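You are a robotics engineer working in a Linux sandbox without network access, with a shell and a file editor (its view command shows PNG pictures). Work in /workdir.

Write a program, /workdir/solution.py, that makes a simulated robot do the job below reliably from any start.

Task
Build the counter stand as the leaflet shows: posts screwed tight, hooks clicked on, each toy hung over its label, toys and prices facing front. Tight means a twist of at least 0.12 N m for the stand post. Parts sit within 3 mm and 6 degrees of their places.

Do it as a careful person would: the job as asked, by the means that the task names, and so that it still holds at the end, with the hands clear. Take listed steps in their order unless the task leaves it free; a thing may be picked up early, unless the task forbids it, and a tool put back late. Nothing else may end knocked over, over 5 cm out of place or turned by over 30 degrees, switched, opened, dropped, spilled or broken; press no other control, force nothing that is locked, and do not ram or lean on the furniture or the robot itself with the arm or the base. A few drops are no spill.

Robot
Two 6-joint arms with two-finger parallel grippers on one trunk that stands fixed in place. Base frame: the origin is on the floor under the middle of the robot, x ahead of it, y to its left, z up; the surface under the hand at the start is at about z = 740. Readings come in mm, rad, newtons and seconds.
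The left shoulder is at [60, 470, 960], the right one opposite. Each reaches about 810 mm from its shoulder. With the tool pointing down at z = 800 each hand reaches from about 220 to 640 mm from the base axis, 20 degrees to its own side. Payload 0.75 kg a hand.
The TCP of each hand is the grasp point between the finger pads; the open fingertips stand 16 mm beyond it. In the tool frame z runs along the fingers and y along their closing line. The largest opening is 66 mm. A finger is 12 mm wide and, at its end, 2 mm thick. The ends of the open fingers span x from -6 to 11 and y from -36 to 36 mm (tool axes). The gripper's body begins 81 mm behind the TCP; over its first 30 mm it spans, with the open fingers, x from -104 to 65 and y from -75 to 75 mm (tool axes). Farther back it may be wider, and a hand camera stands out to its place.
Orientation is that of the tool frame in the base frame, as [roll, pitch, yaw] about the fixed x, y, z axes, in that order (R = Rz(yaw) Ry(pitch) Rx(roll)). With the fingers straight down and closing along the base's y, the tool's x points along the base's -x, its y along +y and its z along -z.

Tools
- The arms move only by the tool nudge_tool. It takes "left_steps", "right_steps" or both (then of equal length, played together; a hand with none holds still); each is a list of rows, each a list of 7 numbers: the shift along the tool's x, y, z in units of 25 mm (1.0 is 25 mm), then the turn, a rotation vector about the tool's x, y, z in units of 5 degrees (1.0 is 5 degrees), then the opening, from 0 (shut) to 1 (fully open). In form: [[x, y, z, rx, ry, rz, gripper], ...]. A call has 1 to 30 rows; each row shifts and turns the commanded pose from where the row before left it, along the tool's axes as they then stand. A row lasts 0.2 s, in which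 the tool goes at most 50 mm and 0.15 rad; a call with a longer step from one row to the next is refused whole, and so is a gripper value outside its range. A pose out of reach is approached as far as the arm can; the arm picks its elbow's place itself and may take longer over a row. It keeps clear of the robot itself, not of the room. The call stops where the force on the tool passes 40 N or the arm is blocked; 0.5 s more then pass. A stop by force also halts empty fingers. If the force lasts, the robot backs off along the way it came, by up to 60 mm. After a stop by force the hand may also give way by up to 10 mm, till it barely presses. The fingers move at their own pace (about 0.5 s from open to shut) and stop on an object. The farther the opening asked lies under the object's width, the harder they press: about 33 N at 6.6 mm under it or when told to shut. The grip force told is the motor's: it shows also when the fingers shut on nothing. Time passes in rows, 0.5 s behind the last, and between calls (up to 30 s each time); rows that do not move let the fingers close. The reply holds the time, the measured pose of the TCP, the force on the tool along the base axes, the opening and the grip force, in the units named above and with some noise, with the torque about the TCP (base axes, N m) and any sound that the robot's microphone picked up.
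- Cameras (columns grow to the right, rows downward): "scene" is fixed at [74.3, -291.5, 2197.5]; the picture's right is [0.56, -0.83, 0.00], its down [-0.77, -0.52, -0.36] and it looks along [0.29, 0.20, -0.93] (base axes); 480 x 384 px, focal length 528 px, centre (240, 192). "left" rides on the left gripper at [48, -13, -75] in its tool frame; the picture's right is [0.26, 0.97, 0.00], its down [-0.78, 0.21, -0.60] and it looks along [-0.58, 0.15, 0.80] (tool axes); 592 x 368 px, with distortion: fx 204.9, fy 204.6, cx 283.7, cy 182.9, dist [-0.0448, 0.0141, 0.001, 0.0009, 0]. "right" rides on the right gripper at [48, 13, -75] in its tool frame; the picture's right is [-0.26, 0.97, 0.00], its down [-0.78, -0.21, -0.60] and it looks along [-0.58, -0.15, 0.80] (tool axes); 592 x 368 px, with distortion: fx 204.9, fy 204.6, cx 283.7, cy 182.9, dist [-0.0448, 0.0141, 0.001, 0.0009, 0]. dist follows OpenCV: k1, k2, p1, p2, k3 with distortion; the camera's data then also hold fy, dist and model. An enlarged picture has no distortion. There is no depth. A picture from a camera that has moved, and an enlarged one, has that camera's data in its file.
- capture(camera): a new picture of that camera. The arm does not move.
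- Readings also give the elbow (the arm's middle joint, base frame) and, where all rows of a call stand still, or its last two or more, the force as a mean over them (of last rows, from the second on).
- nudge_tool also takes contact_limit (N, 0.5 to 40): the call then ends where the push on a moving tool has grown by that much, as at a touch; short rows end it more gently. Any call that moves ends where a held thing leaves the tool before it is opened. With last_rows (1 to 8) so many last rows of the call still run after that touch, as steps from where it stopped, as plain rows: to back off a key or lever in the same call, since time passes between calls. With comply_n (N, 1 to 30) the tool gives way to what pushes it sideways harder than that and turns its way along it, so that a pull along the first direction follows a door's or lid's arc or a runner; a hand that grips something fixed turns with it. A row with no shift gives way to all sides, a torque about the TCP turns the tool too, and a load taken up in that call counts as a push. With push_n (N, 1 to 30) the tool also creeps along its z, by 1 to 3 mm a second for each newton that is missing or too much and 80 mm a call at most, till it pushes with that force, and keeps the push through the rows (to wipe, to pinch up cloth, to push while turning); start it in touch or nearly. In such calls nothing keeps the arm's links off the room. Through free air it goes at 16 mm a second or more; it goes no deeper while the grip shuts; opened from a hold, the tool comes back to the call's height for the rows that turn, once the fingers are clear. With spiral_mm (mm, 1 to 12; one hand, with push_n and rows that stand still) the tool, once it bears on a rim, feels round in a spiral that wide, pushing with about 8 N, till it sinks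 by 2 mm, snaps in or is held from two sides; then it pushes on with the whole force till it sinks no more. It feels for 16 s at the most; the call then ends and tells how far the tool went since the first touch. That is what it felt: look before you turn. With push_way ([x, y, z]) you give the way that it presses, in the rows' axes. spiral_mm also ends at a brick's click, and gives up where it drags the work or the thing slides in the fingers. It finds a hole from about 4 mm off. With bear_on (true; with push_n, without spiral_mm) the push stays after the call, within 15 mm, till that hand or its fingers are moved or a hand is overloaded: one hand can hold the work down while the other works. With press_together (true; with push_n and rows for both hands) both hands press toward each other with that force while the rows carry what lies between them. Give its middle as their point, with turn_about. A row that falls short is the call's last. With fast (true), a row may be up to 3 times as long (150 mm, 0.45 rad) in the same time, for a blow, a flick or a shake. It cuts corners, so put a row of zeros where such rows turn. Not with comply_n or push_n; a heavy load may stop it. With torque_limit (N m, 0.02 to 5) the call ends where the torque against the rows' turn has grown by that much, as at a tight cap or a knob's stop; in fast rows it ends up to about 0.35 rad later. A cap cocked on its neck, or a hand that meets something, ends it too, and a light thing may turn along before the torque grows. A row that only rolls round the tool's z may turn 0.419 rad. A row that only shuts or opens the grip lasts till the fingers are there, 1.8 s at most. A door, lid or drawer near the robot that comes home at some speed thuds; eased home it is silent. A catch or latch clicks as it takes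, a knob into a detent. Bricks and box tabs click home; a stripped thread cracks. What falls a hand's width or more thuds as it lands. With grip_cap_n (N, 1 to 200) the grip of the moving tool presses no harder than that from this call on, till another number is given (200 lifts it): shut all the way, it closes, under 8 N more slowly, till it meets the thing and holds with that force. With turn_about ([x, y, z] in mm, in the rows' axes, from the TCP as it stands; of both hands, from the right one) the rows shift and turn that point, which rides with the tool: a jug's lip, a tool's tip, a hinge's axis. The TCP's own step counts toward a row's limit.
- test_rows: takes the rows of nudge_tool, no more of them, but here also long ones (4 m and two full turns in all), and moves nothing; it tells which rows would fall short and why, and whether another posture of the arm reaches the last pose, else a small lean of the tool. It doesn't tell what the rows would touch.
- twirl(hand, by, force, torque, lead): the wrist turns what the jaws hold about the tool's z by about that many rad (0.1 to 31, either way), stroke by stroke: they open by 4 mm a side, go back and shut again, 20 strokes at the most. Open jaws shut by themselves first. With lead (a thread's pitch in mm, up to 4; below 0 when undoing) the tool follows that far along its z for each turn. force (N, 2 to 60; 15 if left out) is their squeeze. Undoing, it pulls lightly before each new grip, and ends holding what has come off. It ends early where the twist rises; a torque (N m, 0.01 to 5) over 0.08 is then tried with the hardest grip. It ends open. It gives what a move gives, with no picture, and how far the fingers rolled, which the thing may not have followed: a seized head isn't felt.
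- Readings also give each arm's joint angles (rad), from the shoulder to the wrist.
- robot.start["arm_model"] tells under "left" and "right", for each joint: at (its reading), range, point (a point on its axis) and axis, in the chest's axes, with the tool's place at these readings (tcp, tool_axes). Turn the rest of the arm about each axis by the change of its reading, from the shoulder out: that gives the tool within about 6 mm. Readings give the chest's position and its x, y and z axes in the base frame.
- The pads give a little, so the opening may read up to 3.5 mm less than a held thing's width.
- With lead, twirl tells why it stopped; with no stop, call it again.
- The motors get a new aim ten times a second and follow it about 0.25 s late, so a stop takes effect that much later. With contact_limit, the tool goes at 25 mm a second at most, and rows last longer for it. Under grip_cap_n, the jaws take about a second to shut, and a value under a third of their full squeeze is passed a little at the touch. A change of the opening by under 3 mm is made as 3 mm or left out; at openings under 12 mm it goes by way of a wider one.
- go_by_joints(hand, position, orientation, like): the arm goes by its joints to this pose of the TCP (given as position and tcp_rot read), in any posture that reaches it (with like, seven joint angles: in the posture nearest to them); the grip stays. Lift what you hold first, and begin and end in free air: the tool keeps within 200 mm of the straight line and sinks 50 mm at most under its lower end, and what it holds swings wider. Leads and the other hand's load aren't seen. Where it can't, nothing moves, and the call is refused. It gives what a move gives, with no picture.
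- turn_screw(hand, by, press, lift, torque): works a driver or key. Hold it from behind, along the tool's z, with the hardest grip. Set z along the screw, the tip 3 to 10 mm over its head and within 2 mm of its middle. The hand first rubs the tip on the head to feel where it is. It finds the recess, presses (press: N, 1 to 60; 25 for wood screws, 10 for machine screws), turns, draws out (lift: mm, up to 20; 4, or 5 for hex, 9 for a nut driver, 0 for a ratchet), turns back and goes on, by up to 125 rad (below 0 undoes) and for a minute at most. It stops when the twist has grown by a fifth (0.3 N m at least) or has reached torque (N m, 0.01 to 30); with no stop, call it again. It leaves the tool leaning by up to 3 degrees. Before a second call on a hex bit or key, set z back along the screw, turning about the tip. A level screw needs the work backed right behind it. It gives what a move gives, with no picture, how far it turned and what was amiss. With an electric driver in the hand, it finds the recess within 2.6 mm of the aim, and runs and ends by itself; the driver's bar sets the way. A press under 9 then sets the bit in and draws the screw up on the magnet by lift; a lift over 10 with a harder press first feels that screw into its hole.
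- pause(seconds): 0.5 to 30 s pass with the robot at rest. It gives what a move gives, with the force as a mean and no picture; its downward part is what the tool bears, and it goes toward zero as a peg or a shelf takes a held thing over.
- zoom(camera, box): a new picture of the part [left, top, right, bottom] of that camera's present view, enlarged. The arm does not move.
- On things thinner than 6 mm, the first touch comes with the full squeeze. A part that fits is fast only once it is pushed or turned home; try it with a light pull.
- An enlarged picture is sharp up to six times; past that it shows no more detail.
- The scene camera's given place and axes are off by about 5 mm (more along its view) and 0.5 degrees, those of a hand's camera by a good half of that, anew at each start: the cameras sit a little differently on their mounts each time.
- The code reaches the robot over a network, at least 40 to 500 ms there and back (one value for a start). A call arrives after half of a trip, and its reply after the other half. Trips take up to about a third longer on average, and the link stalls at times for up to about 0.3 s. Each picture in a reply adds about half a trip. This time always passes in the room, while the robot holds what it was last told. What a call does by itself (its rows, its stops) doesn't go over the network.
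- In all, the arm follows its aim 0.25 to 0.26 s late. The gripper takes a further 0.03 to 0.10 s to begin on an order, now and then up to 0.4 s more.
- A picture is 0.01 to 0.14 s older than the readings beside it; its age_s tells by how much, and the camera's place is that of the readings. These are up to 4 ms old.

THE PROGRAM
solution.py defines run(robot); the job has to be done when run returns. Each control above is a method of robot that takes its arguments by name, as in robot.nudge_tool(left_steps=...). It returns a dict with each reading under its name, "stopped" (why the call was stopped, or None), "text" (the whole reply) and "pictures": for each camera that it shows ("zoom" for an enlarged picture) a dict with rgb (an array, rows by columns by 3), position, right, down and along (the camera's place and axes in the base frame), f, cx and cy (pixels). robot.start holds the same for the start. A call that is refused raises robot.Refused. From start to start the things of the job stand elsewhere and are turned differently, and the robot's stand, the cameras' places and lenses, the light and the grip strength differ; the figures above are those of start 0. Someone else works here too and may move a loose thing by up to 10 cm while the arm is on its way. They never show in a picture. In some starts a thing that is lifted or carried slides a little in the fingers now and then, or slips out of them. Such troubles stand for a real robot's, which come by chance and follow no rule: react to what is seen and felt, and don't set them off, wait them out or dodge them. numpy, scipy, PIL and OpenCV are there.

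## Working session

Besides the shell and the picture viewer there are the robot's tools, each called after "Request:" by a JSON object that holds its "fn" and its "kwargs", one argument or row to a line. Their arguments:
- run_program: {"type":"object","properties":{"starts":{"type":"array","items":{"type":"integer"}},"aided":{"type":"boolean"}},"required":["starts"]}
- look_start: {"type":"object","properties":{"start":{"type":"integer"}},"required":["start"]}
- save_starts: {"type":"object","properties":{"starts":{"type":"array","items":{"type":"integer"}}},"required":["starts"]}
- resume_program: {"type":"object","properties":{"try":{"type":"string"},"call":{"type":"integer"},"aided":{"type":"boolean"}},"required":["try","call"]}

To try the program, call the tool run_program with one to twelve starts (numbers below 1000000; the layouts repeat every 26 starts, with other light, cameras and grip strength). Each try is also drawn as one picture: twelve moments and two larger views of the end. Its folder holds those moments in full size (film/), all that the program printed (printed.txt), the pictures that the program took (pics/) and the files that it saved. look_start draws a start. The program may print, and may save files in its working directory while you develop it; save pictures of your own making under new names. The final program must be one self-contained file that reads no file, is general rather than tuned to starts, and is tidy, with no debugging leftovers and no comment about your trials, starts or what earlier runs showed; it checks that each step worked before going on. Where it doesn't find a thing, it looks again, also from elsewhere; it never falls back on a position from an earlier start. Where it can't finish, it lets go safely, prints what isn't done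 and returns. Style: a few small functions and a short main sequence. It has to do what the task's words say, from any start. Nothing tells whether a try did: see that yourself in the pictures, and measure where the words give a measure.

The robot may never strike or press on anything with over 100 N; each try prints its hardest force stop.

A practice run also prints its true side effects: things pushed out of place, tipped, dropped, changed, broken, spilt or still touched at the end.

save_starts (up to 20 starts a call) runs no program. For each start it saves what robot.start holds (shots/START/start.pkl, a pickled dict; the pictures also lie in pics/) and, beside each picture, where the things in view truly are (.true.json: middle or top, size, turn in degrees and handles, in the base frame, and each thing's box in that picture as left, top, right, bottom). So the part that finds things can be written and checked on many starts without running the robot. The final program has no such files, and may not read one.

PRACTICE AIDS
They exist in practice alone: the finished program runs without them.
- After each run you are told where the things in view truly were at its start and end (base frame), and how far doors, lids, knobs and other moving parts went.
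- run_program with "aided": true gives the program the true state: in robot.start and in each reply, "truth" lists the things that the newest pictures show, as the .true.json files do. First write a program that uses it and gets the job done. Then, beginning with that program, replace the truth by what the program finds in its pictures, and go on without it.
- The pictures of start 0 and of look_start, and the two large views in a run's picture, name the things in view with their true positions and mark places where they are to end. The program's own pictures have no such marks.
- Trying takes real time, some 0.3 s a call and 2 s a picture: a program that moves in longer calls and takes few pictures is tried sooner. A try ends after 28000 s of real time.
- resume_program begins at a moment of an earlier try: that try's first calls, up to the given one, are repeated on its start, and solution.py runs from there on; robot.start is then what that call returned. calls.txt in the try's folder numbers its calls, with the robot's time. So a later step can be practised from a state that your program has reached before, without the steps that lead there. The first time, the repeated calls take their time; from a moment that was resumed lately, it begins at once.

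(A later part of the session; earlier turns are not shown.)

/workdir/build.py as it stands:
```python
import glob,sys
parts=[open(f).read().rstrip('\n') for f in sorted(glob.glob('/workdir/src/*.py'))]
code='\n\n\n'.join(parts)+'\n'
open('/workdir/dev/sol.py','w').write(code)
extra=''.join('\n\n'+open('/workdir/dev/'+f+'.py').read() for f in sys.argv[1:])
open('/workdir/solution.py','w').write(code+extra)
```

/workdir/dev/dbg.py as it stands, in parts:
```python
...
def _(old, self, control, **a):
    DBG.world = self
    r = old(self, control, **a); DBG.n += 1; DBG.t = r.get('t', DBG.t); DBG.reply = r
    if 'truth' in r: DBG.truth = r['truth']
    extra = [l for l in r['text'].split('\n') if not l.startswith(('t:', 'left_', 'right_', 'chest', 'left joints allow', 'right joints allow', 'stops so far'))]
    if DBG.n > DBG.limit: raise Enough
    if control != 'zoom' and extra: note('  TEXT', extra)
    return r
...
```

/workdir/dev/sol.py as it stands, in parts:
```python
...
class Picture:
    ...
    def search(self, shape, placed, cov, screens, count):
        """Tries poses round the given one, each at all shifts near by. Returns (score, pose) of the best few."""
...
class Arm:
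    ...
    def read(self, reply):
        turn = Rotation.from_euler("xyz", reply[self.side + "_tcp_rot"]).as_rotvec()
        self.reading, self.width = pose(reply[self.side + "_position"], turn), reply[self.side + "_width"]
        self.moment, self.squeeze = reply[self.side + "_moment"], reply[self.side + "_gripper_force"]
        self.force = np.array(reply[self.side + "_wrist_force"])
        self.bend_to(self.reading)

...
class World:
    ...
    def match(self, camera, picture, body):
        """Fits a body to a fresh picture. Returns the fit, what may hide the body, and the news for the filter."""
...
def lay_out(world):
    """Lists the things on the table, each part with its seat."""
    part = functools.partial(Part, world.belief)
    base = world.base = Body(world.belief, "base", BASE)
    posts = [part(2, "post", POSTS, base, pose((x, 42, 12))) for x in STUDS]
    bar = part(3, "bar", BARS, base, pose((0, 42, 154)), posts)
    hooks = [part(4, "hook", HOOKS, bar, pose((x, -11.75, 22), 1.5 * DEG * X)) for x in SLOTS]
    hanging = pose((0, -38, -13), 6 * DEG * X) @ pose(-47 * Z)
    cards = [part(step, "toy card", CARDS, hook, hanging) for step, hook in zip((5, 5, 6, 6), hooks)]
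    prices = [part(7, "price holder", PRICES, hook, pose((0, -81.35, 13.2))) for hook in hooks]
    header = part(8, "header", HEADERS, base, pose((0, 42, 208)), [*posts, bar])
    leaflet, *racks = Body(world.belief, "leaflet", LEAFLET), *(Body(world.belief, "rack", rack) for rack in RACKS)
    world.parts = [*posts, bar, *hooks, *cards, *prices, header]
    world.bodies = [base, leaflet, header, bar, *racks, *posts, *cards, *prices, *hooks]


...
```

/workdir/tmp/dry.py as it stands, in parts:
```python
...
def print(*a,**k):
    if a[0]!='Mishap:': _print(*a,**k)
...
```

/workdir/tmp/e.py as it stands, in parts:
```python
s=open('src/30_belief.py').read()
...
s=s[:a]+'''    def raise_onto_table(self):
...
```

```bash
cd /workdir && cat > tmp/kt.py <<'EOF'
import sys,re,glob
for r in sys.argv[1:]:
    d=glob.glob('/workdir/runs/'+r)[0]; print('==',r,'L',int(r.split('start')[1])%26); last={}
    for l in open(d+'/log.txt'):
        n=l[1:].split()[0]; l=l.split('] ',1)[1].strip() if '] ' in l else ''
        if l.startswith('TRUTH'):
            tag=l.split()[1]; out=[]
            for m in re.finditer(r'(\w\w) \[([^\]]*)\] \[([^\]]*)\]',l):
                v=[round(float(x)) for x in (m[2]+','+m[3]).split(',') if x.strip()!='None']
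                o=last.get(m[1])
                if o and max(abs(a-b) for a,b in zip(o,v))>2: out.append('%s d%s t%s'%(m[1],[a-b for a,b in zip(v[:4],o)],v[4:]))
                last[m[1]]=v
            if out and tag!='reached': print('   ',tag,*out)
        elif re.match('PICK|CAPPED|MISHAP|TEXT|GRIP|TIP',l): print(n,re.sub(r' +',' ',l)[:90])
EOF
python tmp/kt.py 044_start{2619,2645,2671,2609,2635,2661,2638,2664,2647,2673,2651,2648}
```

```text
== 044_start2619 L 19
60 TEXT ['taken']
61 PICK g 0 6 0 99 3.2 59 [33.3 0. 26.42] [-0.97 0. 0.26]
68 TEXT ['taken']
69 CAPPED 200 9.2 31.3 None 1.8
70 TEXT ['taken']
    shut gr d[1, 2, 6, -2] t[111] pi d[-32, 25, -3, 334] t[90]
73 TEXT ['taken']
    lifted gr d[58, 39, 46, -14] t[110] pi d[-3, 5, 0, -352] t[90]
74 CAPPED 200 0.3 31.9 None 1.6
75 TEXT ['taken']
104 PICK g 0 4 0 97 3.0 45 [34.5 0. 28.5] [-1. 0. -0.]
115 TEXT ['taken']
116 CAPPED 200 3.2 31.7 None 1.8
117 TEXT ['taken']
    shut gr d[3, -1, 7, -2] t[92]
119 TEXT ['taken']
    lifted gr d[-5, 2, 36, -2] t[92]
120 CAPPED 200 0.0 32.0 None 1.6
121 TEXT ['taken']
128 CAPPED 200 0.0 24.6 None 1.2
129 CAPPED 200 30.0 0.0 None 1.3
130 CAPPED 3 0.0 6.0 None 2.6
131 CAPPED 200 0.0 6.3 None 1.1
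== 044_start2645 L 19
60 TEXT ['taken']
61 PICK g 0 6 0 99 3.2 61 [33.3 0. 26.42] [-0.97 0. 0.26]
68 TEXT ['taken']
69 CAPPED 3 12.3 3.8 None 2.7
70 TEXT ['taken']
    shut gr d[-2, 2, 3, 2] t[108] pi d[-7, 5, 2, -17] t[111]
72 TEXT ['taken']
    tipped gr d[-7, 12, 16, -21] t[112] pi d[-11, 15, 0, 356] t[108]
75 TEXT ['taken']
    lifted gr d[29, -69, 50, 0] t[112] pi d[0, -3, -5, 0] t[90]
76 CAPPED 200 0.3 33.1 None 1.5
77 TEXT ['taken']
106 PICK p 0 3 0 7 2.5 67 [-29.5 0. 55.5] [ 0. 0. -1.]
113 TEXT ['taken']
114 CAPPED 3 9.8 9.1 None 2.4
115 TEXT ['taken']
117 TEXT ['taken']
    tipped pi d[1, -10, 13, -2] t[70]
119 TEXT ['taken']
    lifted pi d[1, 5, 29, 2] t[55]
120 CAPPED 200 0.3 33.4 None 1.5
121 TEXT ['taken']
128 CAPPED 200 0.0 22.8 None 1.3
129 CAPPED 200 30.0 0.1 None 1.2
130 CAPPED 3 0.0 6.5 None 2.6
131 CAPPED 200 0.0 5.4 None 1.0
== 044_start2671 L 19
60 TEXT ['taken']
61 PICK g 0 6 0 99 3.2 53 [33.3 0. 26.42] [-0.97 0. 0.26]
68 TEXT ['taken']
69 CAPPED 1 12.8 2.1 None 3.3
70 TEXT ['taken']
    shut gr d[0, 2, 4, 2] t[108] pi d[-5, 4, 2, -11] t[111]
72 TEXT ['taken']
    tipped gr d[-8, 11, 16, -21] t[112] pi d[-6, 9, 0, -3] t[111]
75 TEXT ['taken']
    lifted gr d[26, -66, 50, 0] t[113] pi d[1, -4, -5, 1] t[90]
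76 CAPPED 200 0.4 23.2 None 1.7
77 TEXT ['taken']
107 PICK g 0 4 0 97 3.0 44 [34.5 0. 28.5] [-1. 0. -0.]
115 TEXT ['taken']
116 CAPPED 1 10.1 7.9 None 2.9
117 TEXT ['taken']
119 TEXT ['taken']
    tipped gr d[6, -4, 13, -3] t[91]
121 TEXT ['taken']
    lifted gr d[0, 0, 37, 0] t[91]
122 CAPPED 200 0.2 22.9 None 1.7
123 TEXT ['taken']
130 CAPPED 200 0.0 17.4 None 1.3
131 CAPPED 200 30.1 0.1 None 1.3
132 CAPPED 3 0.0 4.2 None 2.7
133 CAPPED 200 0.0 4.6 None 1.1
== 044_start2609 L 9
60 TEXT ['taken']
61 PICK y 0 4 0 46 3.6 43 [-39.9 0. -53.95] [0.71 0. 0.71]
70 TEXT ['taken']
71 CAPPED 200 8.1 28.0 None 1.5
72 TEXT ['taken']
75 TEXT ['taken']
    lifted ye d[-43, -37, 29, 4] t[111] gr d[-8, 13, -6, -48] t[90]
76 CAPPED 200 0.0 27.7 None 1.3
77 TEXT ['taken']
107 PICK y 0 4 0 54 3.6 64 [-30.66 0. -60.05] [-0.26 0. 0.97]
117 TEXT ['taken']
118 CAPPED 200 5.9 27.8 None 1.6
119 TEXT ['taken']
    shut ye d[2, -1, 3, -1] t[94]
121 TEXT ['taken']
    lifted ye d[-8, 6, 21, -1] t[123]
122 CAPPED 200 0.0 27.9 None 1.3
123 TEXT ['taken']
130 CAPPED 200 0.0 20.7 None 1.2
131 CAPPED 200 30.1 0.0 None 1.2
132 CAPPED 3 0.0 5.4 None 2.6
133 CAPPED 200 0.0 5.2 None 1.0
== 044_start2635 L 9
61 TEXT ['taken']
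62 PICK y 0 4 0 46 3.5 46 [-39.9 0. -53.95] [0.71 0. 0.71]
70 TEXT ['taken']
71 CAPPED 3 9.3 1.7 None 2.0
72 TEXT ['taken']
74 TEXT ['taken']
    tipped ye d[-3, -12, 8, 1] t[101] gr d[-4, -1, -4, -1] t[102]
75 TEXT ['heard: thud']
77 TEXT ['taken']
    lifted ye d[-50, -43, 35, 5] t[112] gr d[-61, 20, -743, -10] t[90]
78 CAPPED 200 0.0 28.2 None 0.9
79 TEXT ['taken']
108 PICK y 0 3 0 17 3.3 76 [-35.12 0. 45.82] [ 0.97 0. -0.26]
116 TEXT ['taken']
117 CAPPED 3 8.3 19.5 None 2.5
118 TEXT ['taken']
120 TEXT ['taken']
    tipped ye d[3, 5, 12, 2] t[87]
122 TEXT ['taken']
    lifted ye d[0, -1, 38, 0] t[86]
123 CAPPED 200 0.6 21.0 None 0.9
124 TEXT ['taken']
132 CAPPED 200 0.0 22.1 None 1.0
133 CAPPED 200 30.1 0.1 None 1.0
134 CAPPED 3 0.0 4.7 None 2.4
135 CAPPED 200 0.0 4.9 None 0.8
== 044_start2661 L 9
61 TEXT ['taken']
62 PICK y 0 4 0 46 3.6 43 [-39.9 0. -53.95] [0.71 0. 0.71]
70 TEXT ['taken']
71 CAPPED 1 8.0 18.5 None 2.8
72 TEXT ['taken']
74 TEXT ['taken']
    tipped ye d[-2, -10, 9, 3] t[103] gr d[-4, 1, -3, -9] t[103]
77 TEXT ['taken']
    lifted ye d[-43, -44, 41, 13] t[119] gr d[-3, 1, -4, 0] t[90]
78 CAPPED 200 0.2 23.2 None 1.8
79 TEXT ['taken']
109 PICK y 0 3 0 49 3.6 81 [-32.22 0. -59.84] [0.5 0. 0.87]
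116 TEXT ['taken']
117 CAPPED 1 7.6 20.2 None 3.2
118 TEXT ['taken']
120 TEXT ['taken']
    tipped ye d[6, 8, 8, 3] t[107]
122 TEXT ['taken']
    lifted ye d[-6, -6, 26, 3] t[120]
123 CAPPED 200 0.2 23.2 None 1.8
124 TEXT ['taken']
131 CAPPED 200 0.0 17.1 None 1.3
132 CAPPED 200 30.0 0.1 None 1.4
133 CAPPED 3 0.0 4.4 None 2.8
134 CAPPED 200 0.0 4.7 None 1.2
== 044_start2638 L 12
62 TEXT ['taken']
63 PICK b 0 3 0 49 3.6 54 [-32.22 0. -59.84] [0.5 0. 0.87]
70 TEXT ['taken']
71 CAPPED 3 8.0 24.8 None 2.1
72 TEXT ['taken']
74 TEXT ['taken']
    tipped bl d[6, 8, 12, 1] t[104]
76 TEXT ['taken']
    lifted bl d[-5, -6, 26, 4] t[118]
77 CAPPED 200 0.0 33.2 None 0.9
78 TEXT ['taken']
84 PICK g 0 3 0 33 2.8 53 [-34.5 0. 28.5] [ 1. 0. -0.]
91 TEXT ['taken']
92 CAPPED 3 8.0 23.0 None 2.5
93 TEXT ['taken']
95 TEXT ['taken']
    tipped gr d[-6, 0, 13, 8] t[101]
97 TEXT ['taken']
    lifted gr d[-1, 0, 40, 0] t[100]
98 CAPPED 200 0.4 20.8 None 0.9
99 TEXT ['taken']
105 PICK p 0 4 0 40 3.5 42 [-40.5 0. -45.5] [ 1. 0. -0.]
112 TEXT ['taken']
113 CAPPED 3 9.5 1.9 None 1.9
114 TEXT ['taken']
116 TEXT ['taken']
    tipped pi d[0, -5, 17, -6] t[86]
118 TEXT ['taken']
    lifted pi d[0, 1, 40, 0] t[87]
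119 CAPPED 200 0.0 29.3 None 0.9
120 TEXT ['taken']
127 CAPPED 200 0.0 25.9 None 0.8
128 CAPPED 200 30.0 0.1 None 1.0
129 CAPPED 3 0.0 5.7 None 2.3
130 CAPPED 200 0.0 5.9 None 0.8
== 044_start2664 L 12
62 TEXT ['taken']
63 PICK b 0 3 0 49 3.6 53 [-32.22 0. -59.84] [0.5 0. 0.87]
71 TEXT ['taken']
72 CAPPED 1 12.2 1.0 None 6.6
73 TEXT ['taken']
75 TEXT ['taken']
    tipped bl d[4, 6, 12, 2] t[105]
77 TEXT ['taken']
    lifted bl d[-4, -6, 26, 3] t[119]
78 CAPPED 200 0.0 29.5 None 1.7
79 TEXT ['taken']
86 PICK g 0 3 0 33 2.8 53 [-34.5 0. 28.5] [ 1. 0. -0.]
96 TEXT ['taken']
97 CAPPED 1 8.4 23.7 None 3.3
98 TEXT ['taken']
100 TEXT ['taken']
    tipped gr d[-8, 0, 15, 9] t[101]
102 TEXT ['taken']
    lifted gr d[0, 0, 41, 0] t[101]
103 CAPPED 200 0.2 22.9 None 1.8
104 TEXT ['taken']
109 PICK p 0 4 0 40 3.5 42 [-40.5 0. -45.5] [ 1. 0. -0.]
122 TEXT ['taken']
123 CAPPED 1 5.8 3.3 None 3.5
124 TEXT ['taken']
126 TEXT ['taken']
    tipped gr d[6, 3, -7, 0] t[90] pi d[-1, -6, 17, -5] t[86]
128 TEXT ['taken']
    lifted pi d[0, 1, 39, 0] t[87]
129 CAPPED 200 0.0 32.9 None 1.8
130 TEXT ['taken']
137 CAPPED 200 0.0 25.5 None 1.3
138 CAPPED 200 30.0 0.0 None 1.4
139 CAPPED 3 0.0 6.4 None 2.8
140 CAPPED 200 0.0 6.9 None 1.1
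== 044_start2647 L 21
63 TEXT ['taken']
64 PICK b 0 4 0 115 3.5 63 [ 29.34 0. -60.05] [-0.26 0. 0.97]
72 TEXT ['taken']
73 CAPPED 3 8.3 21.8 None 1.9
74 TEXT ['taken']
76 TEXT ['taken']
    tipped bl d[5, -12, 13, -1] t[104] pi d[3, -11, 1, 2] t[87]
79 TEXT ['taken']
    lifted bl d[-54, 63, 35, -1] t[122] pi d[-32, 9, -2, -53] t[90]
80 CAPPED 200 0.2 29.1 None 0.9
81 TEXT ['taken']
110 PICK b 0 3 0 45 3.6 64 [-37.34 0. -57.28] [0.87 0. 0.5 ]
119 TEXT ['taken']
120 CAPPED 3 8.0 26.0 None 1.9
121 TEXT ['taken']
    shut pi d[-1, 0, 0, 0] t[107]
123 TEXT ['taken']
    tipped bl d[10, 8, 11, 1] t[100] pi d[-4, -1, -5, 0] t[90]
125 TEXT ['taken']
    lifted bl d[-5, -6, 30, 3] t[105]
126 CAPPED 200 0.7 8.7 None 1.0
127 TEXT ['taken']
135 CAPPED 200 0.0 21.8 None 1.3
136 CAPPED 200 29.9 0.0 None 0.9
137 CAPPED 3 0.0 22.7 None 2.2
138 CAPPED 200 0.0 22.7 None 0.8
== 044_start2673 L 21
63 TEXT ['taken']
64 PICK b 0 4 0 115 3.5 62 [ 29.34 0. -60.05] [-0.26 0. 0.97]
72 TEXT ['taken']
73 CAPPED 1 9.5 2.6 None 1.8
74 TEXT ['taken']
76 TEXT ['taken']
    tipped bl d[5, -12, 12, -2] t[103] pi d[4, -4, 2, 3] t[87]
79 TEXT ['taken']
    lifted bl d[-53, 63, 35, 0] t[122] pi d[-29, 36, -2, -38] t[90]
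80 CAPPED 200 0.2 29.9 None 0.8
81 TEXT ['taken']
110 PICK p 0 4 0 97 2.7 131 [34.5 0. 28.5] [-1. 0. -0.]
118 TEXT ['taken']
119 CAPPED 1 11.9 2.0 None 1.6
120 TEXT ['taken']
    shut pi d[1, 1, 1, -1] t[95]
121 TEXT ['stopped in row 5 (left hand): the held thing left the tool; the commanded pose is n
121 MISHAP stopped in row 5 (left hand): the held thing left the tool; the commanded pose is n
130 CAPPED 200 0.0 21.1 None 1.6
131 CAPPED 200 30.1 0.1 None 0.9
132 CAPPED 3 0.0 6.0 None 2.4
133 CAPPED 200 0.0 5.7 None 0.7
== 044_start2651 L 25
1 TEXT ['head pan, tilt: [0.051, 0.812]']
2 TEXT ['head pan, tilt: [0.051, 0.812]']
3 TEXT ['head pan, tilt: [0.051, 0.812]']
4 TEXT ['head pan, tilt: [0.051, 0.812]']
5 TEXT ['head pan, tilt: [0.051, 0.812]']
6 TEXT ['head pan, tilt: [0.051, 0.812]']
7 TEXT ['head pan, tilt: [0.051, 0.812]']
8 TEXT ['head pan, tilt: [0.051, 0.812]']
24 TEXT ['head pan, tilt: [0.051, 0.812]']
25 TEXT ['head pan, tilt: [0.051, 0.812]']
27 TEXT ['head pan, tilt: [0.051, 0.812]']
29 TEXT ['head pan, tilt: [0.051, 0.812]']
31 TEXT ['head pan, tilt: [0.051, 0.812]']
33 TEXT ['head pan, tilt: [0.051, 0.812]']
36 TEXT ['head pan, tilt: [0.051, 0.812]']
37 TEXT ['head pan, tilt: [0.051, 0.812]']
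39 TEXT ['head pan, tilt: [0.051, 0.812]']
41 TEXT ['head pan, tilt: [0.051, 0.812]']
44 TEXT ['head pan, tilt: [0.051, 0.812]']
45 TEXT ['head pan, tilt: [0.051, 0.812]']
46 TEXT ['head pan, tilt: [0.051, 0.812]']
48 TEXT ['head pan, tilt: [0.051, 0.812]']
49 TEXT ['head pan, tilt: [0.051, 0.812]']
50 TEXT ['head pan, tilt: [0.051, 0.812]']
52 TEXT ['head pan, tilt: [0.051, 0.812]']
54 TEXT ['head pan, tilt: [0.051, 0.812]']
57 TEXT ['head pan, tilt: [0.051, 0.812]']
58 TEXT ['head pan, tilt: [0.051, 0.812]']
60 TEXT ['head pan, tilt: [0.051, 0.812]']
62 TEXT ['head pan, tilt: [0.051, 0.812]']
65 TEXT ['head pan, tilt: [0.051, 0.812]']
66 TEXT ['head pan, tilt: [0.051, 0.812]']
67 TEXT ['head pan, tilt: [0.051, 0.812]']
69 TEXT ['taken']
70 PICK b 0 4 0 119 3.8 52 [ 23.9 0. -58.24] [0.26 0. 0.97]
71 TEXT ['head pan, tilt: [0.051, 0.812]']
72 TEXT ['head pan, tilt: [0.051, 0.812]']
73 TEXT ['head pan, tilt: [0.051, 0.812]']
74 TEXT ['head pan, tilt: [0.051, 0.812]']
76 TEXT ['head pan, tilt: [0.051, 0.812]']
78 TEXT ['head pan, tilt: [0.051, 0.812]']
79 TEXT ['taken']
80 TEXT ['head pan, tilt: [0.051, 0.812]']
80 CAPPED 3 7.4 25.1 None 2.6
81 TEXT ['taken']
    shut gr d[1, 0, 3, 0] t[94]
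82 TEXT ['head pan, tilt: [0.051, 0.812]']
83 TEXT ['taken']
    tipped bl d[3, -14, 16, 0] t[100] gr d[2, -13, 1, 0] t[104]
84 TEXT ['head pan, tilt: [0.051, 0.812]']
85 TEXT ['head pan, tilt: [0.051, 0.812]']
86 TEXT ['taken']
    lifted bl d[0, 83, 34, 3] t[120] gr d[-1, 92, 9, 1] t[124]
87 TEXT ['head pan, tilt: [0.051, 0.812]']
87 CAPPED 200 0.3 24.5 None 1.6
88 TEXT ['taken']
89 TEXT ['head pan, tilt: [0.051, 0.812]']
90 TEXT ['head pan, tilt: [0.051, 0.812]']
91 TEXT ['head pan, tilt: [0.051, 0.812]']
92 TEXT ['head pan, tilt: [0.051, 0.812]']
93 TEXT ['head pan, tilt: [0.051, 0.812]']
96 TEXT ['head pan, tilt: [0.051, 0.812]']
97 TEXT ['head pan, tilt: [0.051, 0.812]']
98 TEXT ['head pan, tilt: [0.051, 0.812]']
99 TEXT ['head pan, tilt: [0.051, 0.812]']
115 TEXT ['head pan, tilt: [0.051, 0.812]']
116 TEXT ['head pan, tilt: [0.051, 0.812]']
117 TEXT ['head pan, tilt: [0.051, 0.812]']
119 TEXT ['head pan, tilt: [0.051, 0.812]']
121 TEXT ['head pan, tilt: [0.051, 0.812]']
123 TEXT ['head pan, tilt: [0.051, 0.812]']
125 TEXT ['head pan, tilt: [0.051, 0.812]']
126 PICK b 0 4 0 97 3.3 87 [34.5 0. 28.5] [-1. 0. -0.]
127 TEXT ['head pan, tilt: [0.051, 0.812]']
128 TEXT ['head pan, tilt: [0.051, 0.812]']
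130 TEXT ['head pan, tilt: [0.051, 0.812]']
131 TEXT ['head pan, tilt: [0.051, 0.812]']
132 TEXT ['head pan, tilt: [0.051, 0.812]']
133 TEXT ['head pan, tilt: [0.051, 0.812]']
134 TEXT ['head pan, tilt: [0.051, 0.812]']
136 TEXT ['head pan, tilt: [0.051, 0.812]']
137 TEXT ['head pan, tilt: [0.051, 0.812]']
138 TEXT ['taken']
139 TEXT ['head pan, tilt: [0.051, 0.812]']
139 CAPPED 3 10.4 3.5 None 3.3
140 TEXT ['taken']
141 TEXT ['head pan, tilt: [0.051, 0.812]']
142 TEXT ['taken']
    tipped bl d[7, -13, 18, 2] t[88] gr d[5, -11, 11, 3] t[85]
143 TEXT ['head pan, tilt: [0.051, 0.812]']
144 TEXT ['taken']
    lifted bl d[-3, 2, 32, 1] t[88] gr d[-5, 5, 29, 3] t[82]
145 TEXT ['head pan, tilt: [0.051, 0.812]']
145 CAPPED 200 0.4 28.1 None 1.5
146 TEXT ['taken']
147 TEXT ['head pan, tilt: [0.051, 0.812]']
148 TEXT ['head pan, tilt: [0.051, 0.812]']
149 TEXT ['head pan, tilt: [0.051, 0.812]']
150 TEXT ['head pan, tilt: [0.051, 0.812]']
151 TEXT ['head pan, tilt: [0.051, 0.812]']
152 PICK p 0 3 0 19 2.8 73 [-34.5 0. 43.5] [ 1. 0. -0.]
153 TEXT ['head pan, tilt: [0.051, 0.812]']
154 TEXT ['head pan, tilt: [0.051, 0.812]']
156 TEXT ['head pan, tilt: [0.051, 0.812]']
158 TEXT ['head pan, tilt: [0.051, 0.812]']
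159 TEXT ['head pan, tilt: [0.051, 0.812]']
160 TEXT ['head pan, tilt: [0.051, 0.812]']
161 TEXT ['head pan, tilt: [0.051, 0.812]']
162 TEXT ['head pan, tilt: [0.051, 0.812]']
163 TEXT ['taken']
164 TEXT ['head pan, tilt: [0.051, 0.812]']
164 CAPPED 3 8.9 10.1 None 2.6
165 TEXT ['taken']
    shut pi d[-1, 1, 1, 0] t[95]
166 TEXT ['head pan, tilt: [0.051, 0.812]']
167 TEXT ['taken']
    tipped pi d[-5, -2, 9, 8] t[95]
168 TEXT ['head pan, tilt: [0.051, 0.812]']
169 TEXT ['taken']
    lifted pi d[-1, 0, 38, 0] t[95]
170 TEXT ['head pan, tilt: [0.051, 0.812]']
170 CAPPED 200 0.4 25.9 None 1.5
171 TEXT ['taken']
172 TEXT ['head pan, tilt: [0.051, 0.812]']
173 TEXT ['head pan, tilt: [0.051, 0.812]']
174 TEXT ['head pan, tilt: [0.051, 0.812]']
175 TEXT ['head pan, tilt: [0.051, 0.812]']
176 TEXT ['head pan, tilt: [0.051, 0.812]']
177 TEXT ['head pan, tilt: [0.051, 0.812]']
178 TEXT ['head pan, tilt: [0.051, 0.812]']
179 TEXT ['head pan, tilt: [0.051, 0.812]']
179 CAPPED 200 0.0 19.5 None 1.2
180 TEXT ['head pan, tilt: [0.051, 0.812]']
180 CAPPED 200 30.0 0.1 None 1.4
181 TEXT ['head pan, tilt: [0.051, 0.812]']
181 CAPPED 3 0.0 5.5 None 2.6
182 TEXT ['head pan, tilt: [0.051, 0.812]']
182 CAPPED 200 0.0 5.7 None 1.1
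== 044_start2648 L 22
71 TEXT ['taken']
72 PICK b 0 5 0 84 4.0 14 [35.12 0. 48.18] [-0.97 0. 0.26]
83 TEXT ['taken']
84 CAPPED 3 15.5 3.7 None 2.2
85 TEXT ['taken']
87 TEXT ['taken']
    tipped bl d[-8, -13, 17, -12] t[104]
89 TEXT ['taken']
    lifted bl d[1, 0, 36, 0] t[104]
90 CAPPED 200 0.6 16.7 None 1.4
91 TEXT ['taken']
97 PICK g 0 0 0 136 7.6 1 [ 0. -20.5 -9.5] [0. 1. 0.]
106 TEXT ['taken']
107 CAPPED 3 47.7 3.1 None 2.6
108 TEXT ['taken']
110 TEXT ['taken']
113 TEXT ['taken']
    lifted ye d[-3, 6, 0, -2] t[90] gr d[-3, 74, 50, 0] t[71]
114 CAPPED 200 46.8 25.7 None 1.4
115 TEXT ['taken']
121 PICK p 0 5 0 76 3.3 78 [29.54 0. 55.49] [-0.71 0. -0.71]
128 TEXT ['taken']
129 CAPPED 3 16.7 2.3 None 2.5
130 TEXT ['taken']
131 TEXT ['stopped in row 5 (left hand): the held thing left the tool; the commanded pose is n
131 MISHAP stopped in row 5 (left hand): the held thing left the tool; the commanded pose is n
139 CAPPED 200 0.0 21.5 None 2.8
140 CAPPED 200 30.1 0.0 None 1.2
141 CAPPED 3 0.0 5.4 None 2.6
142 CAPPED 200 0.0 5.6 None 1.0
```

```bash
cd /workdir && sed -i "s/'stops so far'))/'stops so far', 'head pan', 'taken'))/" dev/dbg.py && cat > tmp/sq.py <<'EOF'
import re,glob,numpy as np
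R=[]
for f in glob.glob('/workdir/runs/04[0-3]_*/log.txt')+glob.glob('/workdir/runs/03[7-9]_*/log.txt'):
    g=[(m[1],float(m[2]),float(m[3]),float(m[4])) for m in re.finditer(r'GRIP (\D+) ([\d.]+) ([\d.]+) ([\d.]+)\n',open(f).read())]
    if not g: continue
    top=max(x[3] for x in g); R+=[(x[0],x[2],x[3]/top) for x in g]
for k in set(r[0] for r in R):
    print(k, np.histogram([r[2] for r in R if r[0]==k], [0,.6,.7,.75,.8,.84,.88,.92,.96,1.01])[0])
EOF
python tmp/sq.py; F='INSTALL (toy|post)|PICK (toy|post|head)|GRIP (toy|head)|TIP|CLING|PULL|HANDOVER (toy|post)|ASIDE|DOWN|MISHAP|CRASH|thud'
for r in 100 77 85; do echo "== $r"; ./lg 043_start$r "$F" 120 | sed -E 's/^([0-9]+ HANDOVER (toy card|post) [0-9.]+).*/\1/; s/^([0-9]+ PULL).*/\1/; s/toy card //' | tr '\n' ';' | cut -c1-3300; echo; done
```

```text
bar [ 0  0  1  2  0  0  0  5 83]
header [ 0  0  0  0  0  0  0  2 30]
price holder [  0   0   0   0   0   0   0   5 125]
toy card [  0   1   7  11   0   0   9  27 210]
post [  0   0   0   0   0   0   0   6 129]
hook [  0   0   0   0   0   0   0  13 172]
== 100
201 ASIDE header [295.93 169.04 770.95];201 PICK header 0 0 1 27 0.9 137 [4.14 0 49.15] [-0.34 0 -0.94];209 GRIP header 4 3.0 33.2;210 DOWN header 84 -12.6 41 [667 521 741.] [0 0 1.];217 ASIDE [391.22 45.76 754.89];217 PICK 0 4 0 109 3.5 54 [37.34 0 -57.28] [-0.87 0 0.5];223 TIP 32.0;225 GRIP 1.6 0.0 26.0;226 DOWN 56 0.3 17 [503 316 773.] [0.45 0.84 -0.28];253 ASIDE price holder [366.42 -63.84 754.15];263 DOWN price holder 500 -14.6 45 [447 -419 741.] [0 0 1.];270 ASIDE bar [434.96 49.94 767.76];280 PULL;282 DOWN bar 5 -3.0 14 [499 653 741.] [0 0 1.];306 ASIDE [392.97 48.76 754.36];306 PICK 1 4 0 14 3.5 106 [-31.61 0 54.28] [0.87 0 -0.5];313 MISHAP the is not where it was [21.3, 24.1];318 ASIDE [392.97 48.85 754.36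];341 PICK 0 4 0 32 2.8 70 [-34.5 0 35.5] [1 0 -0.];348 TIP 9.0;350 GRIP 1.6 0.4 33.1;351 DOWN 78 -2.7 28 [506 305 778.] [-0.53 0.82 0.23];499 INSTALL post 0 0;499 PICK post 0 0 14 7 1.6 101 [-2.22 0 55.83] [0.82 0 -0.57];628 INSTALL post 1 0;628 PICK post 0 0 11 12 6.0 155 [-6.99 0 118.82] [0.94 0 -0.34];1054 INSTALL 7 0;1054 PICK 0 4 0 14 3.6 106 [-31.61 0 54.28] [0.87 0 -0.5];1062 MISHAP the is not where it was [24.1, 0.0];1069 INSTALL 7 1;1089 PICK 0 3 0 33 5.4 110 [-34.5 0 28.5] [1 0 -0.];1101 MISHAP the left hand is held up [22.2, 12.9];1106 INSTALL 8 0;1106 PICK 0 5 0 33 10.1 16 [-34.5 0 28.5] [1 0 -0.];1113 TIP 0.0;1115 GRIP 1.6 0.2 33.0;1116 HANDOVER 6.6;1131 GRIP 1.6 0.4 33.2;1166 INSTALL 7 2;1166 PICK 0 5 0 72 7.4 110 [24.82 0 56.12] [-0.26 0 -0.97];1175 MISHAP the is not where it was [27.0, 14.4];1181 INSTALL 7 3;1201 PICK 0 5 0 9 5.4 82 [-31.58 0 54.3] [0.26 0 -0.97];1207 TIP 0.0;1209 GRIP 1.6 5.9 32.9;1237 INSTALL 10 0;1237 PICK 0 6 0 9 9.1 14 [-31.58 0 54.3] [0.26 0 -0.97];1246 TIP 49.0;1248 GRIP 1.6 0.0 26.1;1256 HANDOVER 11.3;1264 DOWN 355 -10.4 45 [395 603 778.] [0.07 0.92 0.39];1271 MISHAP the does not show in the fingers [14.1, 65.9];1277 INSTALL 10 1;1302 PICK 0 6 0 37 11.0 5 [-31.61 0 24.72] [0.87 0 0.5];1308 TIP 15.0;1310 GRIP 1.6 0.0 33.4;1310 PULL;1313 CLING True;1313 HANDOVER 4.0;1326 GRIP 1.6 0.6 33.1;1327 DOWN 211 -7.0 35 [478 -522 775.] [-0.23 0.94 0.25];1334 HANDOVER 5.1;1345 DOWN 337 -9.4 45 [418 614 771.] [-0.46 0.87 -0.17];1351 MISHAP the does not show in the fingers [14.1, 65.7];1356 INSTALL 9 0;1375 PICK 1 5 0 72 5.3 40 [24.82 0 56.12] [-0.26 0 -0.97];1386 TIP 0.0;1388 GRIP 1.6 3.6 32.8;1396 HANDOVER 8.6;1410 GRIP 1.6 0.4 33.0;1412 HANDOVER 4.5;1432 GRIP 1.6 0.4 33.1;1463 INSTALL 10 2;1485 PICK 0 0 0 0 inf 0 [-17.51 0 50.54] [-0.71 0 -0.71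];1485 MISHAP no hand gets at the [65.9, 14.4];1490 INSTALL 10 3;1490 PICK 0 0 0 0 inf 0 [-17.51 0 50.54] [-0.71 0 -0.71];1490 MISHAP no hand gets at the [65.9, 14.4];1494 INSTALL 10 4;1494 PICK 0 0 0 0 inf 0 [-17.51 0 50.54] [-0.71 0 -0.71];1494 MISHAP no hand gets at the [65.9, 14.4];1498 INSTALL 10 5;1498 PICK 0 0 0 0 inf 0 [-17.51 0 50.54] [-0.71 0 -0.71];1498 MISHAP no hand gets at the [65.9, 14.4];1502 INSTALL 10 6;1502 PICK 0 0 0 0 inf 0 [-17.51 0 50.54] [-0.71 0 -0.71];1502 MISHAP no hand gets at the [65.9, 14.4];

== 77
241 INSTALL post 0 0;241 PICK post 0 0 2 7 1.4 146 [-2.22 0 55.83] [0.82 0 -0.57];252 MISHAP stopped in row 10 (left hand): the held thing left the tool; the commanded pose is now the measured one [0.0,;259 INSTALL post 0 1;293 PICK post 0 0 1 7 2.2 144 [-2.22 0 55.83] [0.82 0 -0.57];300 PULL;493 INSTALL post 1 0;493 PICK post 0 0 15 6 4.0 179 [-6.24 0 50.1] [0.82 0 -0.57];499 MISHAP the post is not where it was [33.1, 65.9];505 INSTALL post 1 1;527 PICK post 0 0 17 11 6.6 14 [-7.5 0 123.5] [1 0 0.];956 INSTALL 7 0;956 PICK 0 5 0 31 4.2 132 [-35.12 0 30.82] [0.97 0 -0.26];968 TIP 0.0;970 GRIP 1.6 2.0 25.3;999 INSTALL 8 0;999 PICK 0 4 0 46 12.5 67 [-39.9 0 -53.95] [0.71 0 0.71];1007 TIP 35.0;1009 GRIP 1.6 0.4 24.6;1009 PULL;1014 CLING False;1014 HANDOVER 9.1;1032 GRIP 1.6 0.8 25.2;1034 HANDOVER 5.1;1064 GRIP 1.6 0.0 18.7;1065 TEXT ['heard: thud'];1066 TEXT ['heard: thud'];1078 DOWN 260 -11.2 45 [562 488 775.] [-0.11 0.95 0.28];1084 MISHAP the does not show in the fingers [14.0, 65.5];1090 INSTALL 8 1;1111 PICK 1 4 0 117 8.9 31 [26.5 0 -59.5] [0 0 1.];1119 TIP 37.0;1121 GRIP 1.6 2.0 25.1;1121 PULL;1123 HANDOVER 5.1;1148 MISHAP the left hand is held up [13.7, 2.0];1149 TEXT ['heard: thud', 'stopped in row 16 (right hand): the held thing left the tool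; the commanded pose is now the m;1157 INSTALL 8 2;1157 HANDOVER 5.1;1167 HANDOVER 5.1;1190 GRIP 1.6 0.0 17.9;1202 HANDOVER 9.1;1210 HANDOVER 10.1;1217 HANDOVER 10.1;1226 HANDOVER 9.1;1233 MISHAP no grip gets the to its seat [0.0, 65.9];1239 INSTALL 8 3;1239 HANDOVER 10.1;1247 DOWN 413 -4.1 45 [477 518 777.] [0.85 0.51 0.11];1252 MISHAP the does not show in the fingers [14.0, 65.9];1258 INSTALL 8 4;1343 PICK 0 6 0 8 6.2 57 [-24.82 0 56.12] [0.26 0 -0.97];1355 MISHAP the is not where it was [26.1, 65.9];1360 INSTALL 8 5;1414 PICK 0 6 0 8 11.4 41 [-24.82 0 56.12] [0.26 0 -0.97];1426 MISHAP the is not where it was [26.1, 65.9];1431 INSTALL 8 6;1477 PICK 1 5 0 82 10.1 51 [34.5 0 50.5] [-1 0 -0.];1490 TIP 13.0;1492 GRIP 1.6 0.4 25.0;1493 HANDOVER 5.1;1513 MISHAP the left hand is held up [13.7, 6.2];1523 DOWN 262 -10.6 45 [507 -444 773.] [0.36 0.92 0.13];

== 85
204 INSTALL post 0 0;204 PICK post 0 0 2 7 1.3 144 [-2.22 0 55.83] [0.82 0 -0.57];403 INSTALL post 1 0;403 PICK post 0 0 2 6 4.0 252 [-6.24 0 50.1] [0.82 0 -0.57];732 MISHAP the fingers lose the post [33.0, 36.6];737 INSTALL post 1 1;995 MISHAP the fingers lose the post [33.0, 37.0];1000 INSTALL post 1 2;1180 MISHAP the fingers lose the post [33.0, 37.4];1185 INSTALL post 1 3;1393 MISHAP stopped in row 8 (right hand): the held thing left the tool; the commanded pose is now the measured one [0.0;1576 INSTALL 10 0;1576 PICK 0 3 0 72 5.1 5 [24.82 0 56.12] [-0.26 0 -0.97];1587 TIP 36.0;1589 GRIP 1.6 0.3 24.1;1589 PULL;1593 CLING True;1593 HANDOVER 5.0;1603 HANDOVER 4.0;1613 HANDOVER 4.8;1623 DOWN 256 -9.8 45 [576 499 780.] [0.2 0.89 0.41];1629 MISHAP the does not show in the fingers [14.2, 65.9];1635 INSTALL 10 1;1655 PICK 0 0 0 0 inf 0 [-17.51 0 50.54] [-0.71 0 -0.71];1655 MISHAP no hand gets at the [65.9, 65.9];1660 INSTALL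 9 0;1679 PICK 0 3 0 9 3.4 82 [-31.58 0 54.3] [0.26 0 -0.97];1688 TIP 0.0;1690 GRIP 1.6 3.5 24.2;1721 INSTALL 10 2;1721 PICK 0 0 0 0 inf 0 [-17.51 0 50.54] [-0.71 0 -0.71];1721 MISHAP no hand gets at the [14.6, 65.9];1728 INSTALL 10 3;1728 PICK 0 0 0 0 inf 0 [-17.51 0 50.54] [-0.71 0 -0.71];1728 MISHAP no hand gets at the [14.6, 65.9];1732 INSTALL 10 4;1732 PICK 0 0 0 0 inf 0 [-17.51 0 50.54] [-0.71 0 -0.71];1732 MISHAP no hand gets at the [14.6, 65.9];1736 INSTALL 10 5;1736 PICK 0 0 0 0 inf 0 [-17.51 0 50.54] [-0.71 0 -0.71];1736 MISHAP no hand gets at the [14.6, 65.9];1740 INSTALL 10 6;1740 PICK 0 0 0 0 inf 0 [-17.51 0 50.54] [-0.71 0 -0.71];1740 MISHAP no hand gets at the [14.6, 65.9];
```

```bash
cd /workdir && ./lg 043_start90 'move l|toy_card|MISHAP|TEXT|ASTRAY' 150 1042 1054; echo; ./lg 043_start100 'move l|toy_card|MISHAP|TEXT|ASTRAY|CONFIRM' 150 1054 1101;  ./lg 043_start100 'move l|toy_card|MISHAP|TEXT|ASTRAY|CONFIRM' 150 1167 1201; echo;  ./lg 043_start77 'move l|toy_card|MISHAP|TEXT|ASTRAY|CONFIRM' 150 1343 1355; ./lg 043_start77 'CONFIRM.*True' 150 1343 1480
```

```text
1042 move l 5 2.2s tcp [524.2 82 969.5] miss [-0.5 1.1 -3.1] dq [0 1.1 6.7 2.7 -1.3 -1.4] F [-1.2 1.5 -2.2] w 0.0
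1044 move l 3 5.7s tcp [588.5 426.3 791] miss [-1.8 -0.8 -2.6] dq [-1.4 2.3 0.5 12.3 -1.7 -16.6] F [-1.1 -0.3 0.4] w 24.0
1045 fit l_toy_card ok 0.70 sur 0.3 inno [-0.1 0.1 -0.4 0.2 0 0] at [670.1 407.1 753.5]
1046 move l 4 2.4s tcp [604.2 407.7 776.7] miss [-1.3 -3.8 -1.6] dq [-5.4 3.7 -2.6 9.6 4.2 -10.8] F [-0.7 -0.4 -0.2] w 24.0
1047 move l 2 1.6s tcp [605 409.8 777.3] miss [-0.5 -1.7 -1] dq [-1.9 3.1 -2.6 5.7 3.5 -7.5] F [0.3 0 -0.8] w 24.0
1048 move l 2 1.7s tcp [605.1 410.4 777.2] miss [-0.5 -1.1 -1.1] dq [-1.9 1.9 -1.2 4.4 -0.5 -6.4] F [-0.5 1.1 -1.2] w 24.0
1049 fit l_toy_card ok 0.74 sur 0.2 inno [-0.4 0 0.1 0 0.1 0] at [669.9 407.2 753.5]
1050 move l 3 2.2s tcp [620.3 404.2 777] miss [4.8 3.2 9] dq [6.5 -11.1 -9.5 6.9 5.7 -9.4] F [0.8 -0.3 5.7] w 24.0
1051 move l 3 1.8s tcp [620.7 404.6 777] miss [5.1 3.6 9] dq [6.5 -11.1 -7.8 -1.6 3.8 -4.7] F [2.4 0.7 7.9] w 24.0
1052 move l 3 1.7s tcp [620.5 404.2 777.2] miss [4.9 3.2 9.2] dq [5.5 -12.3 -6.1 -3.3 2.7 0.8] F [-0.1 1.9 8.9] w 24.0
1053 move l 3 1.6s tcp [620.5 404 777.1] miss [4.9 3 9.1] dq [5.1 -12.2 -6.7 -1.6 2.3 -5.3] F [0.1 0.8 8.2] w 24.0
1054 move l 3 1.7s tcp [620.7 404.1 777] miss [5.1 3.1 9] dq [5 -11.8 -6.2 -5.5 1.6 -3] F [-0.1 3.1 11.2] w 24.0
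1054 MISHAP the left hand is held up [24.0, 16.6]

1058 move l 2 13.0s tcp [350.1 615.1 792.2] miss [-2.8 -0.4 -0.5] dq [6 -0.1 2.7 11 1.5 -10.3] F [-0.6 -1.8 1.1] w 24.1
1059 fit l_toy_card FAIL 0.46 sur 3.3 inno [0.2 -0.8 0.6 0.5 -0.6 -0.2] at [442.8 584.1 752.3]
1060 fit s_toy_card FAIL 0.44 sur 17.1 inno [-2.6 0.1 1.8 -0.7 -1.9 0] at [442.8 584.1 752.3]
1061 fit l_toy_card FAIL 0.53 sur 2.7 inno [-0.9 -0.7 0.7 0.3 -0.5 0.3] at [442.8 584.1 752.3]
1062 fit r_toy_card FAIL
1062 MISHAP the toy card is not where it was [24.1, 0.0]
1065 move l 2 12.6s tcp [39 250.1 1121.2] miss [-1 0.1 1.2] dq [-2.9 -2.7 -2 -1.9 -0.6 -0.6] F [-0.3 0.1 0.1] w 24.1
1085 move l 2 18.3s tcp [449.4 616.9 900.1] miss [-0.8 1.3 -2.1] dq [6.6 5.6 0.6 -6.5 0.6 5.6] F [0.9 0.7 0.4] w 24.1
1087 fit l_toy_card ok 0.93 sur 0.1 inno [-1.2 0.2 0.1 -0.3 0.2 -0.1] at [458 593.3 752.4]
1088 move l 3 5.2s tcp [409.5 490.6 908.4] miss [-0.5 1.2 -3] dq [4.5 4.2 3.5 -2.2 -7.2 7.1] F [2.6 -1.2 -1] w 65.9
1089 fit l_toy_card ok 0.95 sur 0.3 inno [0.5 -0.2 0.4 0.1 0 0] at [457.9 593.1 752.3]
1089 CONFIRM toy card True [457.9 593.06 752.29]
1091 move l 3 6.6s tcp [407.7 650.2 792.9] miss [-0.8 -0.1 0] dq [2.2 2.5 -0.5 -1.1 5.6 1.7] F [0.4 0.3 0.6] w 23.9
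1092 fit l_toy_card ok 0.75 sur 0.4 inno [-0.4 0.2 0.4 0 -0.1 0.2] at [457.4 593.3 752.4]
1093 move l 4 2.3s tcp [414.4 632 778.1] miss [-0.7 2.4 0.8] dq [6.4 2 -5.3 0.7 7.3 -6.3] F [-0.6 -0.6 3.1] w 23.6
1094 move l 2 1.6s tcp [414.6 631.7 778.2] miss [-0.4 2.2 0.9] dq [4.8 -2.4 -0.5 0.7 0.1 2.2] F [-0.7 1.4 3.6] w 23.6
1095 move l 2 1.6s tcp [415 630.9 778.2] miss [-0.1 1.3 0.9] dq [4.3 -1.9 1.9 -4.8 -0.3 -1.3] F [-0.3 0 4] w 23.6
1096 fit l_toy_card ok 0.80 sur 0.4 inno [-0.1 -0.2 -0.4 0 0 0] at [457.5 593.5 752.3]
1097 move l 3 2.1s tcp [420.9 624.7 777.8] miss [1 8.9 10.8] dq [21.4 -16.9 -6.8 -10 21.7 -7.3] F [-3.8 3.4 15.9] w 22.2
1098 move l 3 1.8s tcp [421.2 624.2 777.8] miss [1.3 8.5 10.8] dq [19.7 -19.1 -4.1 -10.6 17.6 -6.1] F [-2.2 3.8 14.8] w 22.2
1099 move l 3 1.9s tcp [421.8 623.7 777.8] miss [1.9 8 10.8] dq [17.6 -19.3 -4.6 -10.9 16.4 -8.5] F [-3.4 2.1 13.5] w 22.2
1100 move l 3 1.8s tcp [422.1 623.4 777.7] miss [2.2 7.7 10.7] dq [16.5 -18.9 -5 -11.4 16.1 -7.5] F [-2.7 2.9 15.5] w 22.2
1101 move l 3 1.8s tcp [422.2 623 778] miss [2.3 7.3 11] dq [15.7 -19 -5.6 -11 17.9 -7.5] F [-3.1 1.7 15.8] w 22.2
1101 MISHAP the left hand is held up [22.2, 12.9]
1170 move l 2 8.4s tcp [385.7 539.8 799.2] miss [-2 3.1 -0.4] dq [11.1 -5 -0.4 -14.3 -13.9 20.2] F [-0.2 -0.4 -0.7] w 27.0
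1171 move l 2 1.6s tcp [385.9 537.7 798.8] miss [-1.8 1.8 -1.2] dq [3.7 0.5 -0.4 -16 -5.5 15.8] F [0.4 0.3 -1.7] w 27.0
1172 fit l_toy_card FAIL 0.10 sur 0.1 inno [-0.3 0 0.3 0 0.2 0] at [457.6 593.6 752.4]
1173 fit s_toy_card FAIL 0.13 sur 0.1 inno [0.1 -0.1 0.5 0 0 0] at [457.6 593.6 752.4]
1174 fit l_toy_card FAIL 0.11 sur 4.2 inno [-3.8 1.1 -0.7 0.1 0 0] at [457.6 593.6 752.4]
1175 fit r_toy_card FAIL
1175 MISHAP the toy card is not where it was [27.0, 14.4]
1177 move l 2 9.2s tcp [39.1 251.7 1121.4] miss [-0.9 1.7 1.4] dq [-12.7 -3.7 -2.2 9.2 6.8 -22.5] F [-1 1.4 -0.7] w 27.0
1197 move l 2 18.2s tcp [500.1 602.1 905.6] miss [-1.3 1.9 -1.7] dq [5.5 5.3 -1.8 -1.5 5.1 -0.9] F [-1.6 -1.4 -1.5] w 27.0
1199 fit l_toy_card ok 0.99 sur 0.1 inno [-1.1 -2.1 -2.2 0 0.1 0.1] at [479.5 549 752.4]
1200 move l 3 4.8s tcp [482.1 463.9 912.2] miss [0.6 2 -0.5] dq [5.1 0.2 0.9 0.9 -4.3 2] F [1.8 -0.1 -1.2] w 65.9
1201 fit l_toy_card ok 0.99 sur 0.3 inno [0 0.2 0.5 0.1 0.1 0] at [479.4 548.8 752.5]
1201 CONFIRM toy card True [479.39 548.79 752.52]

1343 fit l_toy_card ok 0.74 sur 0.8 inno [0.1 1 0.5 0 -0.1 -0.1] at [290.4 169.2 768]
1343 CONFIRM toy card True [290.43 169.22 769.29]
1345 move l 2 6.8s tcp [237.6 202.2 852.3] miss [-0.4 -0.1 1.1] dq [0.3 -6.5 4.2 -2.4 -5 3.5] F [0 0.4 0.6] w 26.9
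1346 fit l_toy_card ok 0.55 sur 0.4 inno [0.4 -0.8 -0.8 -0.1 -0.1 0] at [290.8 168.9 768.4]
1347 move l 4 2.7s tcp [247.7 194.4 828] miss [1.7 -2.6 3.4] dq [3.6 -8 -3.3 -7 -4.6 9.6] F [-0.1 1 7.6] w 26.5
1348 move l 2 1.7s tcp [247.7 194.4 827.7] miss [1.7 -2.6 3.1] dq [3.3 -6.4 -4.6 -7.6 -2.7 10.5] F [1.2 -0.5 5.8] w 25.7
1349 move l 2 1.9s tcp [247.7 194.4 827.6] miss [1.7 -2.6 3] dq [0.4 -5.7 -4.3 6.3 -1.6 -5.7] F [1.4 -1.8 7.8] w 26.1
1350 move l 2 1.8s tcp [247.8 194.4 827.5] miss [1.8 -2.6 2.9] dq [-0.9 -5.3 -3.7 15.5 -2.3 -17.6] F [1.1 0.4 8] w 26.1
1351 move l 2 1.8s tcp [248 194.4 827.5] miss [2 -2.6 2.9] dq [3.9 -4.8 -6.5 -9.6 -0.5 13.7] F [0.5 1 6.8] w 26.1
1352 fit l_toy_card FAIL 0.29 sur 0.8 inno [0 0.7 0.2 0.1 -0.1 -0.1] at [290.8 168.9 768.4]
1353 fit s_toy_card FAIL 0.13 sur 1.8 inno [0.6 -0.8 0.3 0.3 0.1 0.1] at [290.8 168.9 768.4]
1354 fit l_toy_card FAIL 0.33 sur 1.0 inno [-0.2 0.6 0.2 0.2 -0.2 -0.1] at [290.8 168.9 768.4]
1355 fit r_toy_card FAIL 0.43 sur 1.4 inno [1 0.1 -1.2 0.2 -0.1 -0.2] at [290.8 168.9 768.4]
1355 MISHAP the toy card is not where it was [26.1, 65.9]
1343 CONFIRM toy card True [290.43 169.22 769.29]
1414 CONFIRM toy card True [290.39 160.35 769.51]
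1477 CONFIRM toy card True [289.84 151.19 769.76]
```

```bash
cd /workdir && cat > tmp/hu.py <<'EOF'
import re,glob,numpy as np,collections
R=[]
num=lambda s: np.array(s.split(),float)
for f in sorted(glob.glob('/workdir/runs/04[0-4]_*/log.txt')+glob.glob('/workdir/runs/03[5-9]_*/log.txt')):
    cur=None
    for l in open(f):
        if m:=re.search(r'^\[(\d+).*PICK (?:toy card|[ybgp]) (\d) (\d) (\d) (\d+) ([\d.]+)',l): cur=dict(run=f.split('/')[3],n=int(m[1]),side=int(m[2]),skew=int(m[3]),grip=int(m[5])); last=None
        elif cur and (m:=re.search(r'move (\w) .*tcp \[(.*?)\] miss \[(.*?)\] dq .* F \[(.*?)\] w ([\d.]+)',l)): last=(num(m[2]),num(m[3]),num(m[4]),float(m[5]))
        elif cur and re.search('TIP|GRIP|CAPPED|MISHAP',l):
            if last and 'not where' not in l: R.append((cur,last))
            cur=None
by=collections.defaultdict(list)
for c,(t,m,F,w) in R:
    if t[2]-m[2]<773: by[c['side'],c['skew']].append((round(m[2],1),round(F[2])))
    if m[2]>2.5 or F[2]>5: print(c['run'],c['n'],c['side'],c['skew'],c['grip'],t,m,F,w)
for k in sorted(by): print(k,len(by[k]),np.percentile([x[0] for x in by[k]],[10,50,90]))
EOF
python tmp/hu.py
```

```text
039_start59 756 0 6 60 [542.4  10.2 825.4] [-25.  -41.6  25.7] [-9.6 -2.3 11.9] 26.9
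039_start76 1090 0 6 8 [452.1 487.8 800.8] [-0.6 -0.1  2.9] [ 0.1 -0.5  0.1] 27.5
042_start65 956 0 3 112 [419.1 281.8 776.5] [ 3.1 -8.6  9.8] [-2.4 -1.6 12.9] 22.1
042_start65 971 0 3 112 [421.8 282.  779.6] [ 4.7 -6.9 12.9] [-2.7  0.1 20.5] 21.4
042_start65 1099 0 3 110 [484.5 295.2 778.5] [ 4.9 -6.8 11.7] [ 0.  -1.  10.4] 22.4
042_start65 1113 0 3 108 [492.3 300.1 779.7] [ 6.7 -5.7 12.6] [-1.2 -0.7 13.6] 22.4
043_start100 1089 0 3 33 [422.2 623.  778. ] [ 2.3  7.3 11. ] [-3.1  1.7 15.8] 22.2
043_start90 1042 0 3 19 [620.7 404.1 777. ] [5.1 3.1 9. ] [-0.1  3.1 11.2] 24.0
043_start90 1060 0 3 33 [627.5 417.8 776.7] [4.5 1.2 8.6] [-0.2 -0.2 10.8] 24.0
043_start90 1153 0 3 17 [618.7 406.5 782.3] [ 6.9  1.6 14.3] [ 0.2 -0.3 10.4] 22.6
043_start90 1282 0 6 8 [249.9 579.5 764.5] [-0.3  2.   1.9] [-0.4  4.9  8.7] 26.6
043_start90 1356 0 6 8 [242.5 584.3 764.3] [-1.1  1.6  2.4] [-4.5  2.9  8. ] 26.2
044_start2651 152 0 3 19 [273.1 485.3 777.5] [1.7 0.3 2.6] [ 2.3  0.  11.8] 23.1
044_start2664 109 0 4 40 [376.8 491.9 773.4] [2.3 4.  4.4] [-2.   1.7  9.8] 24.2
(0, 3) 23 [-0.14  0.7  12.42]
(0, 4) 20 [-1.02 -0.45  0.74]
(0, 5) 11 [-0.3  0.1  1.2]
(0, 6) 10 [-0.65  0.25  1.95]
(1, 4) 1 [-0.1 -0.1 -0.1]
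(1, 5) 1 [1.1 1.1 1.1]
```

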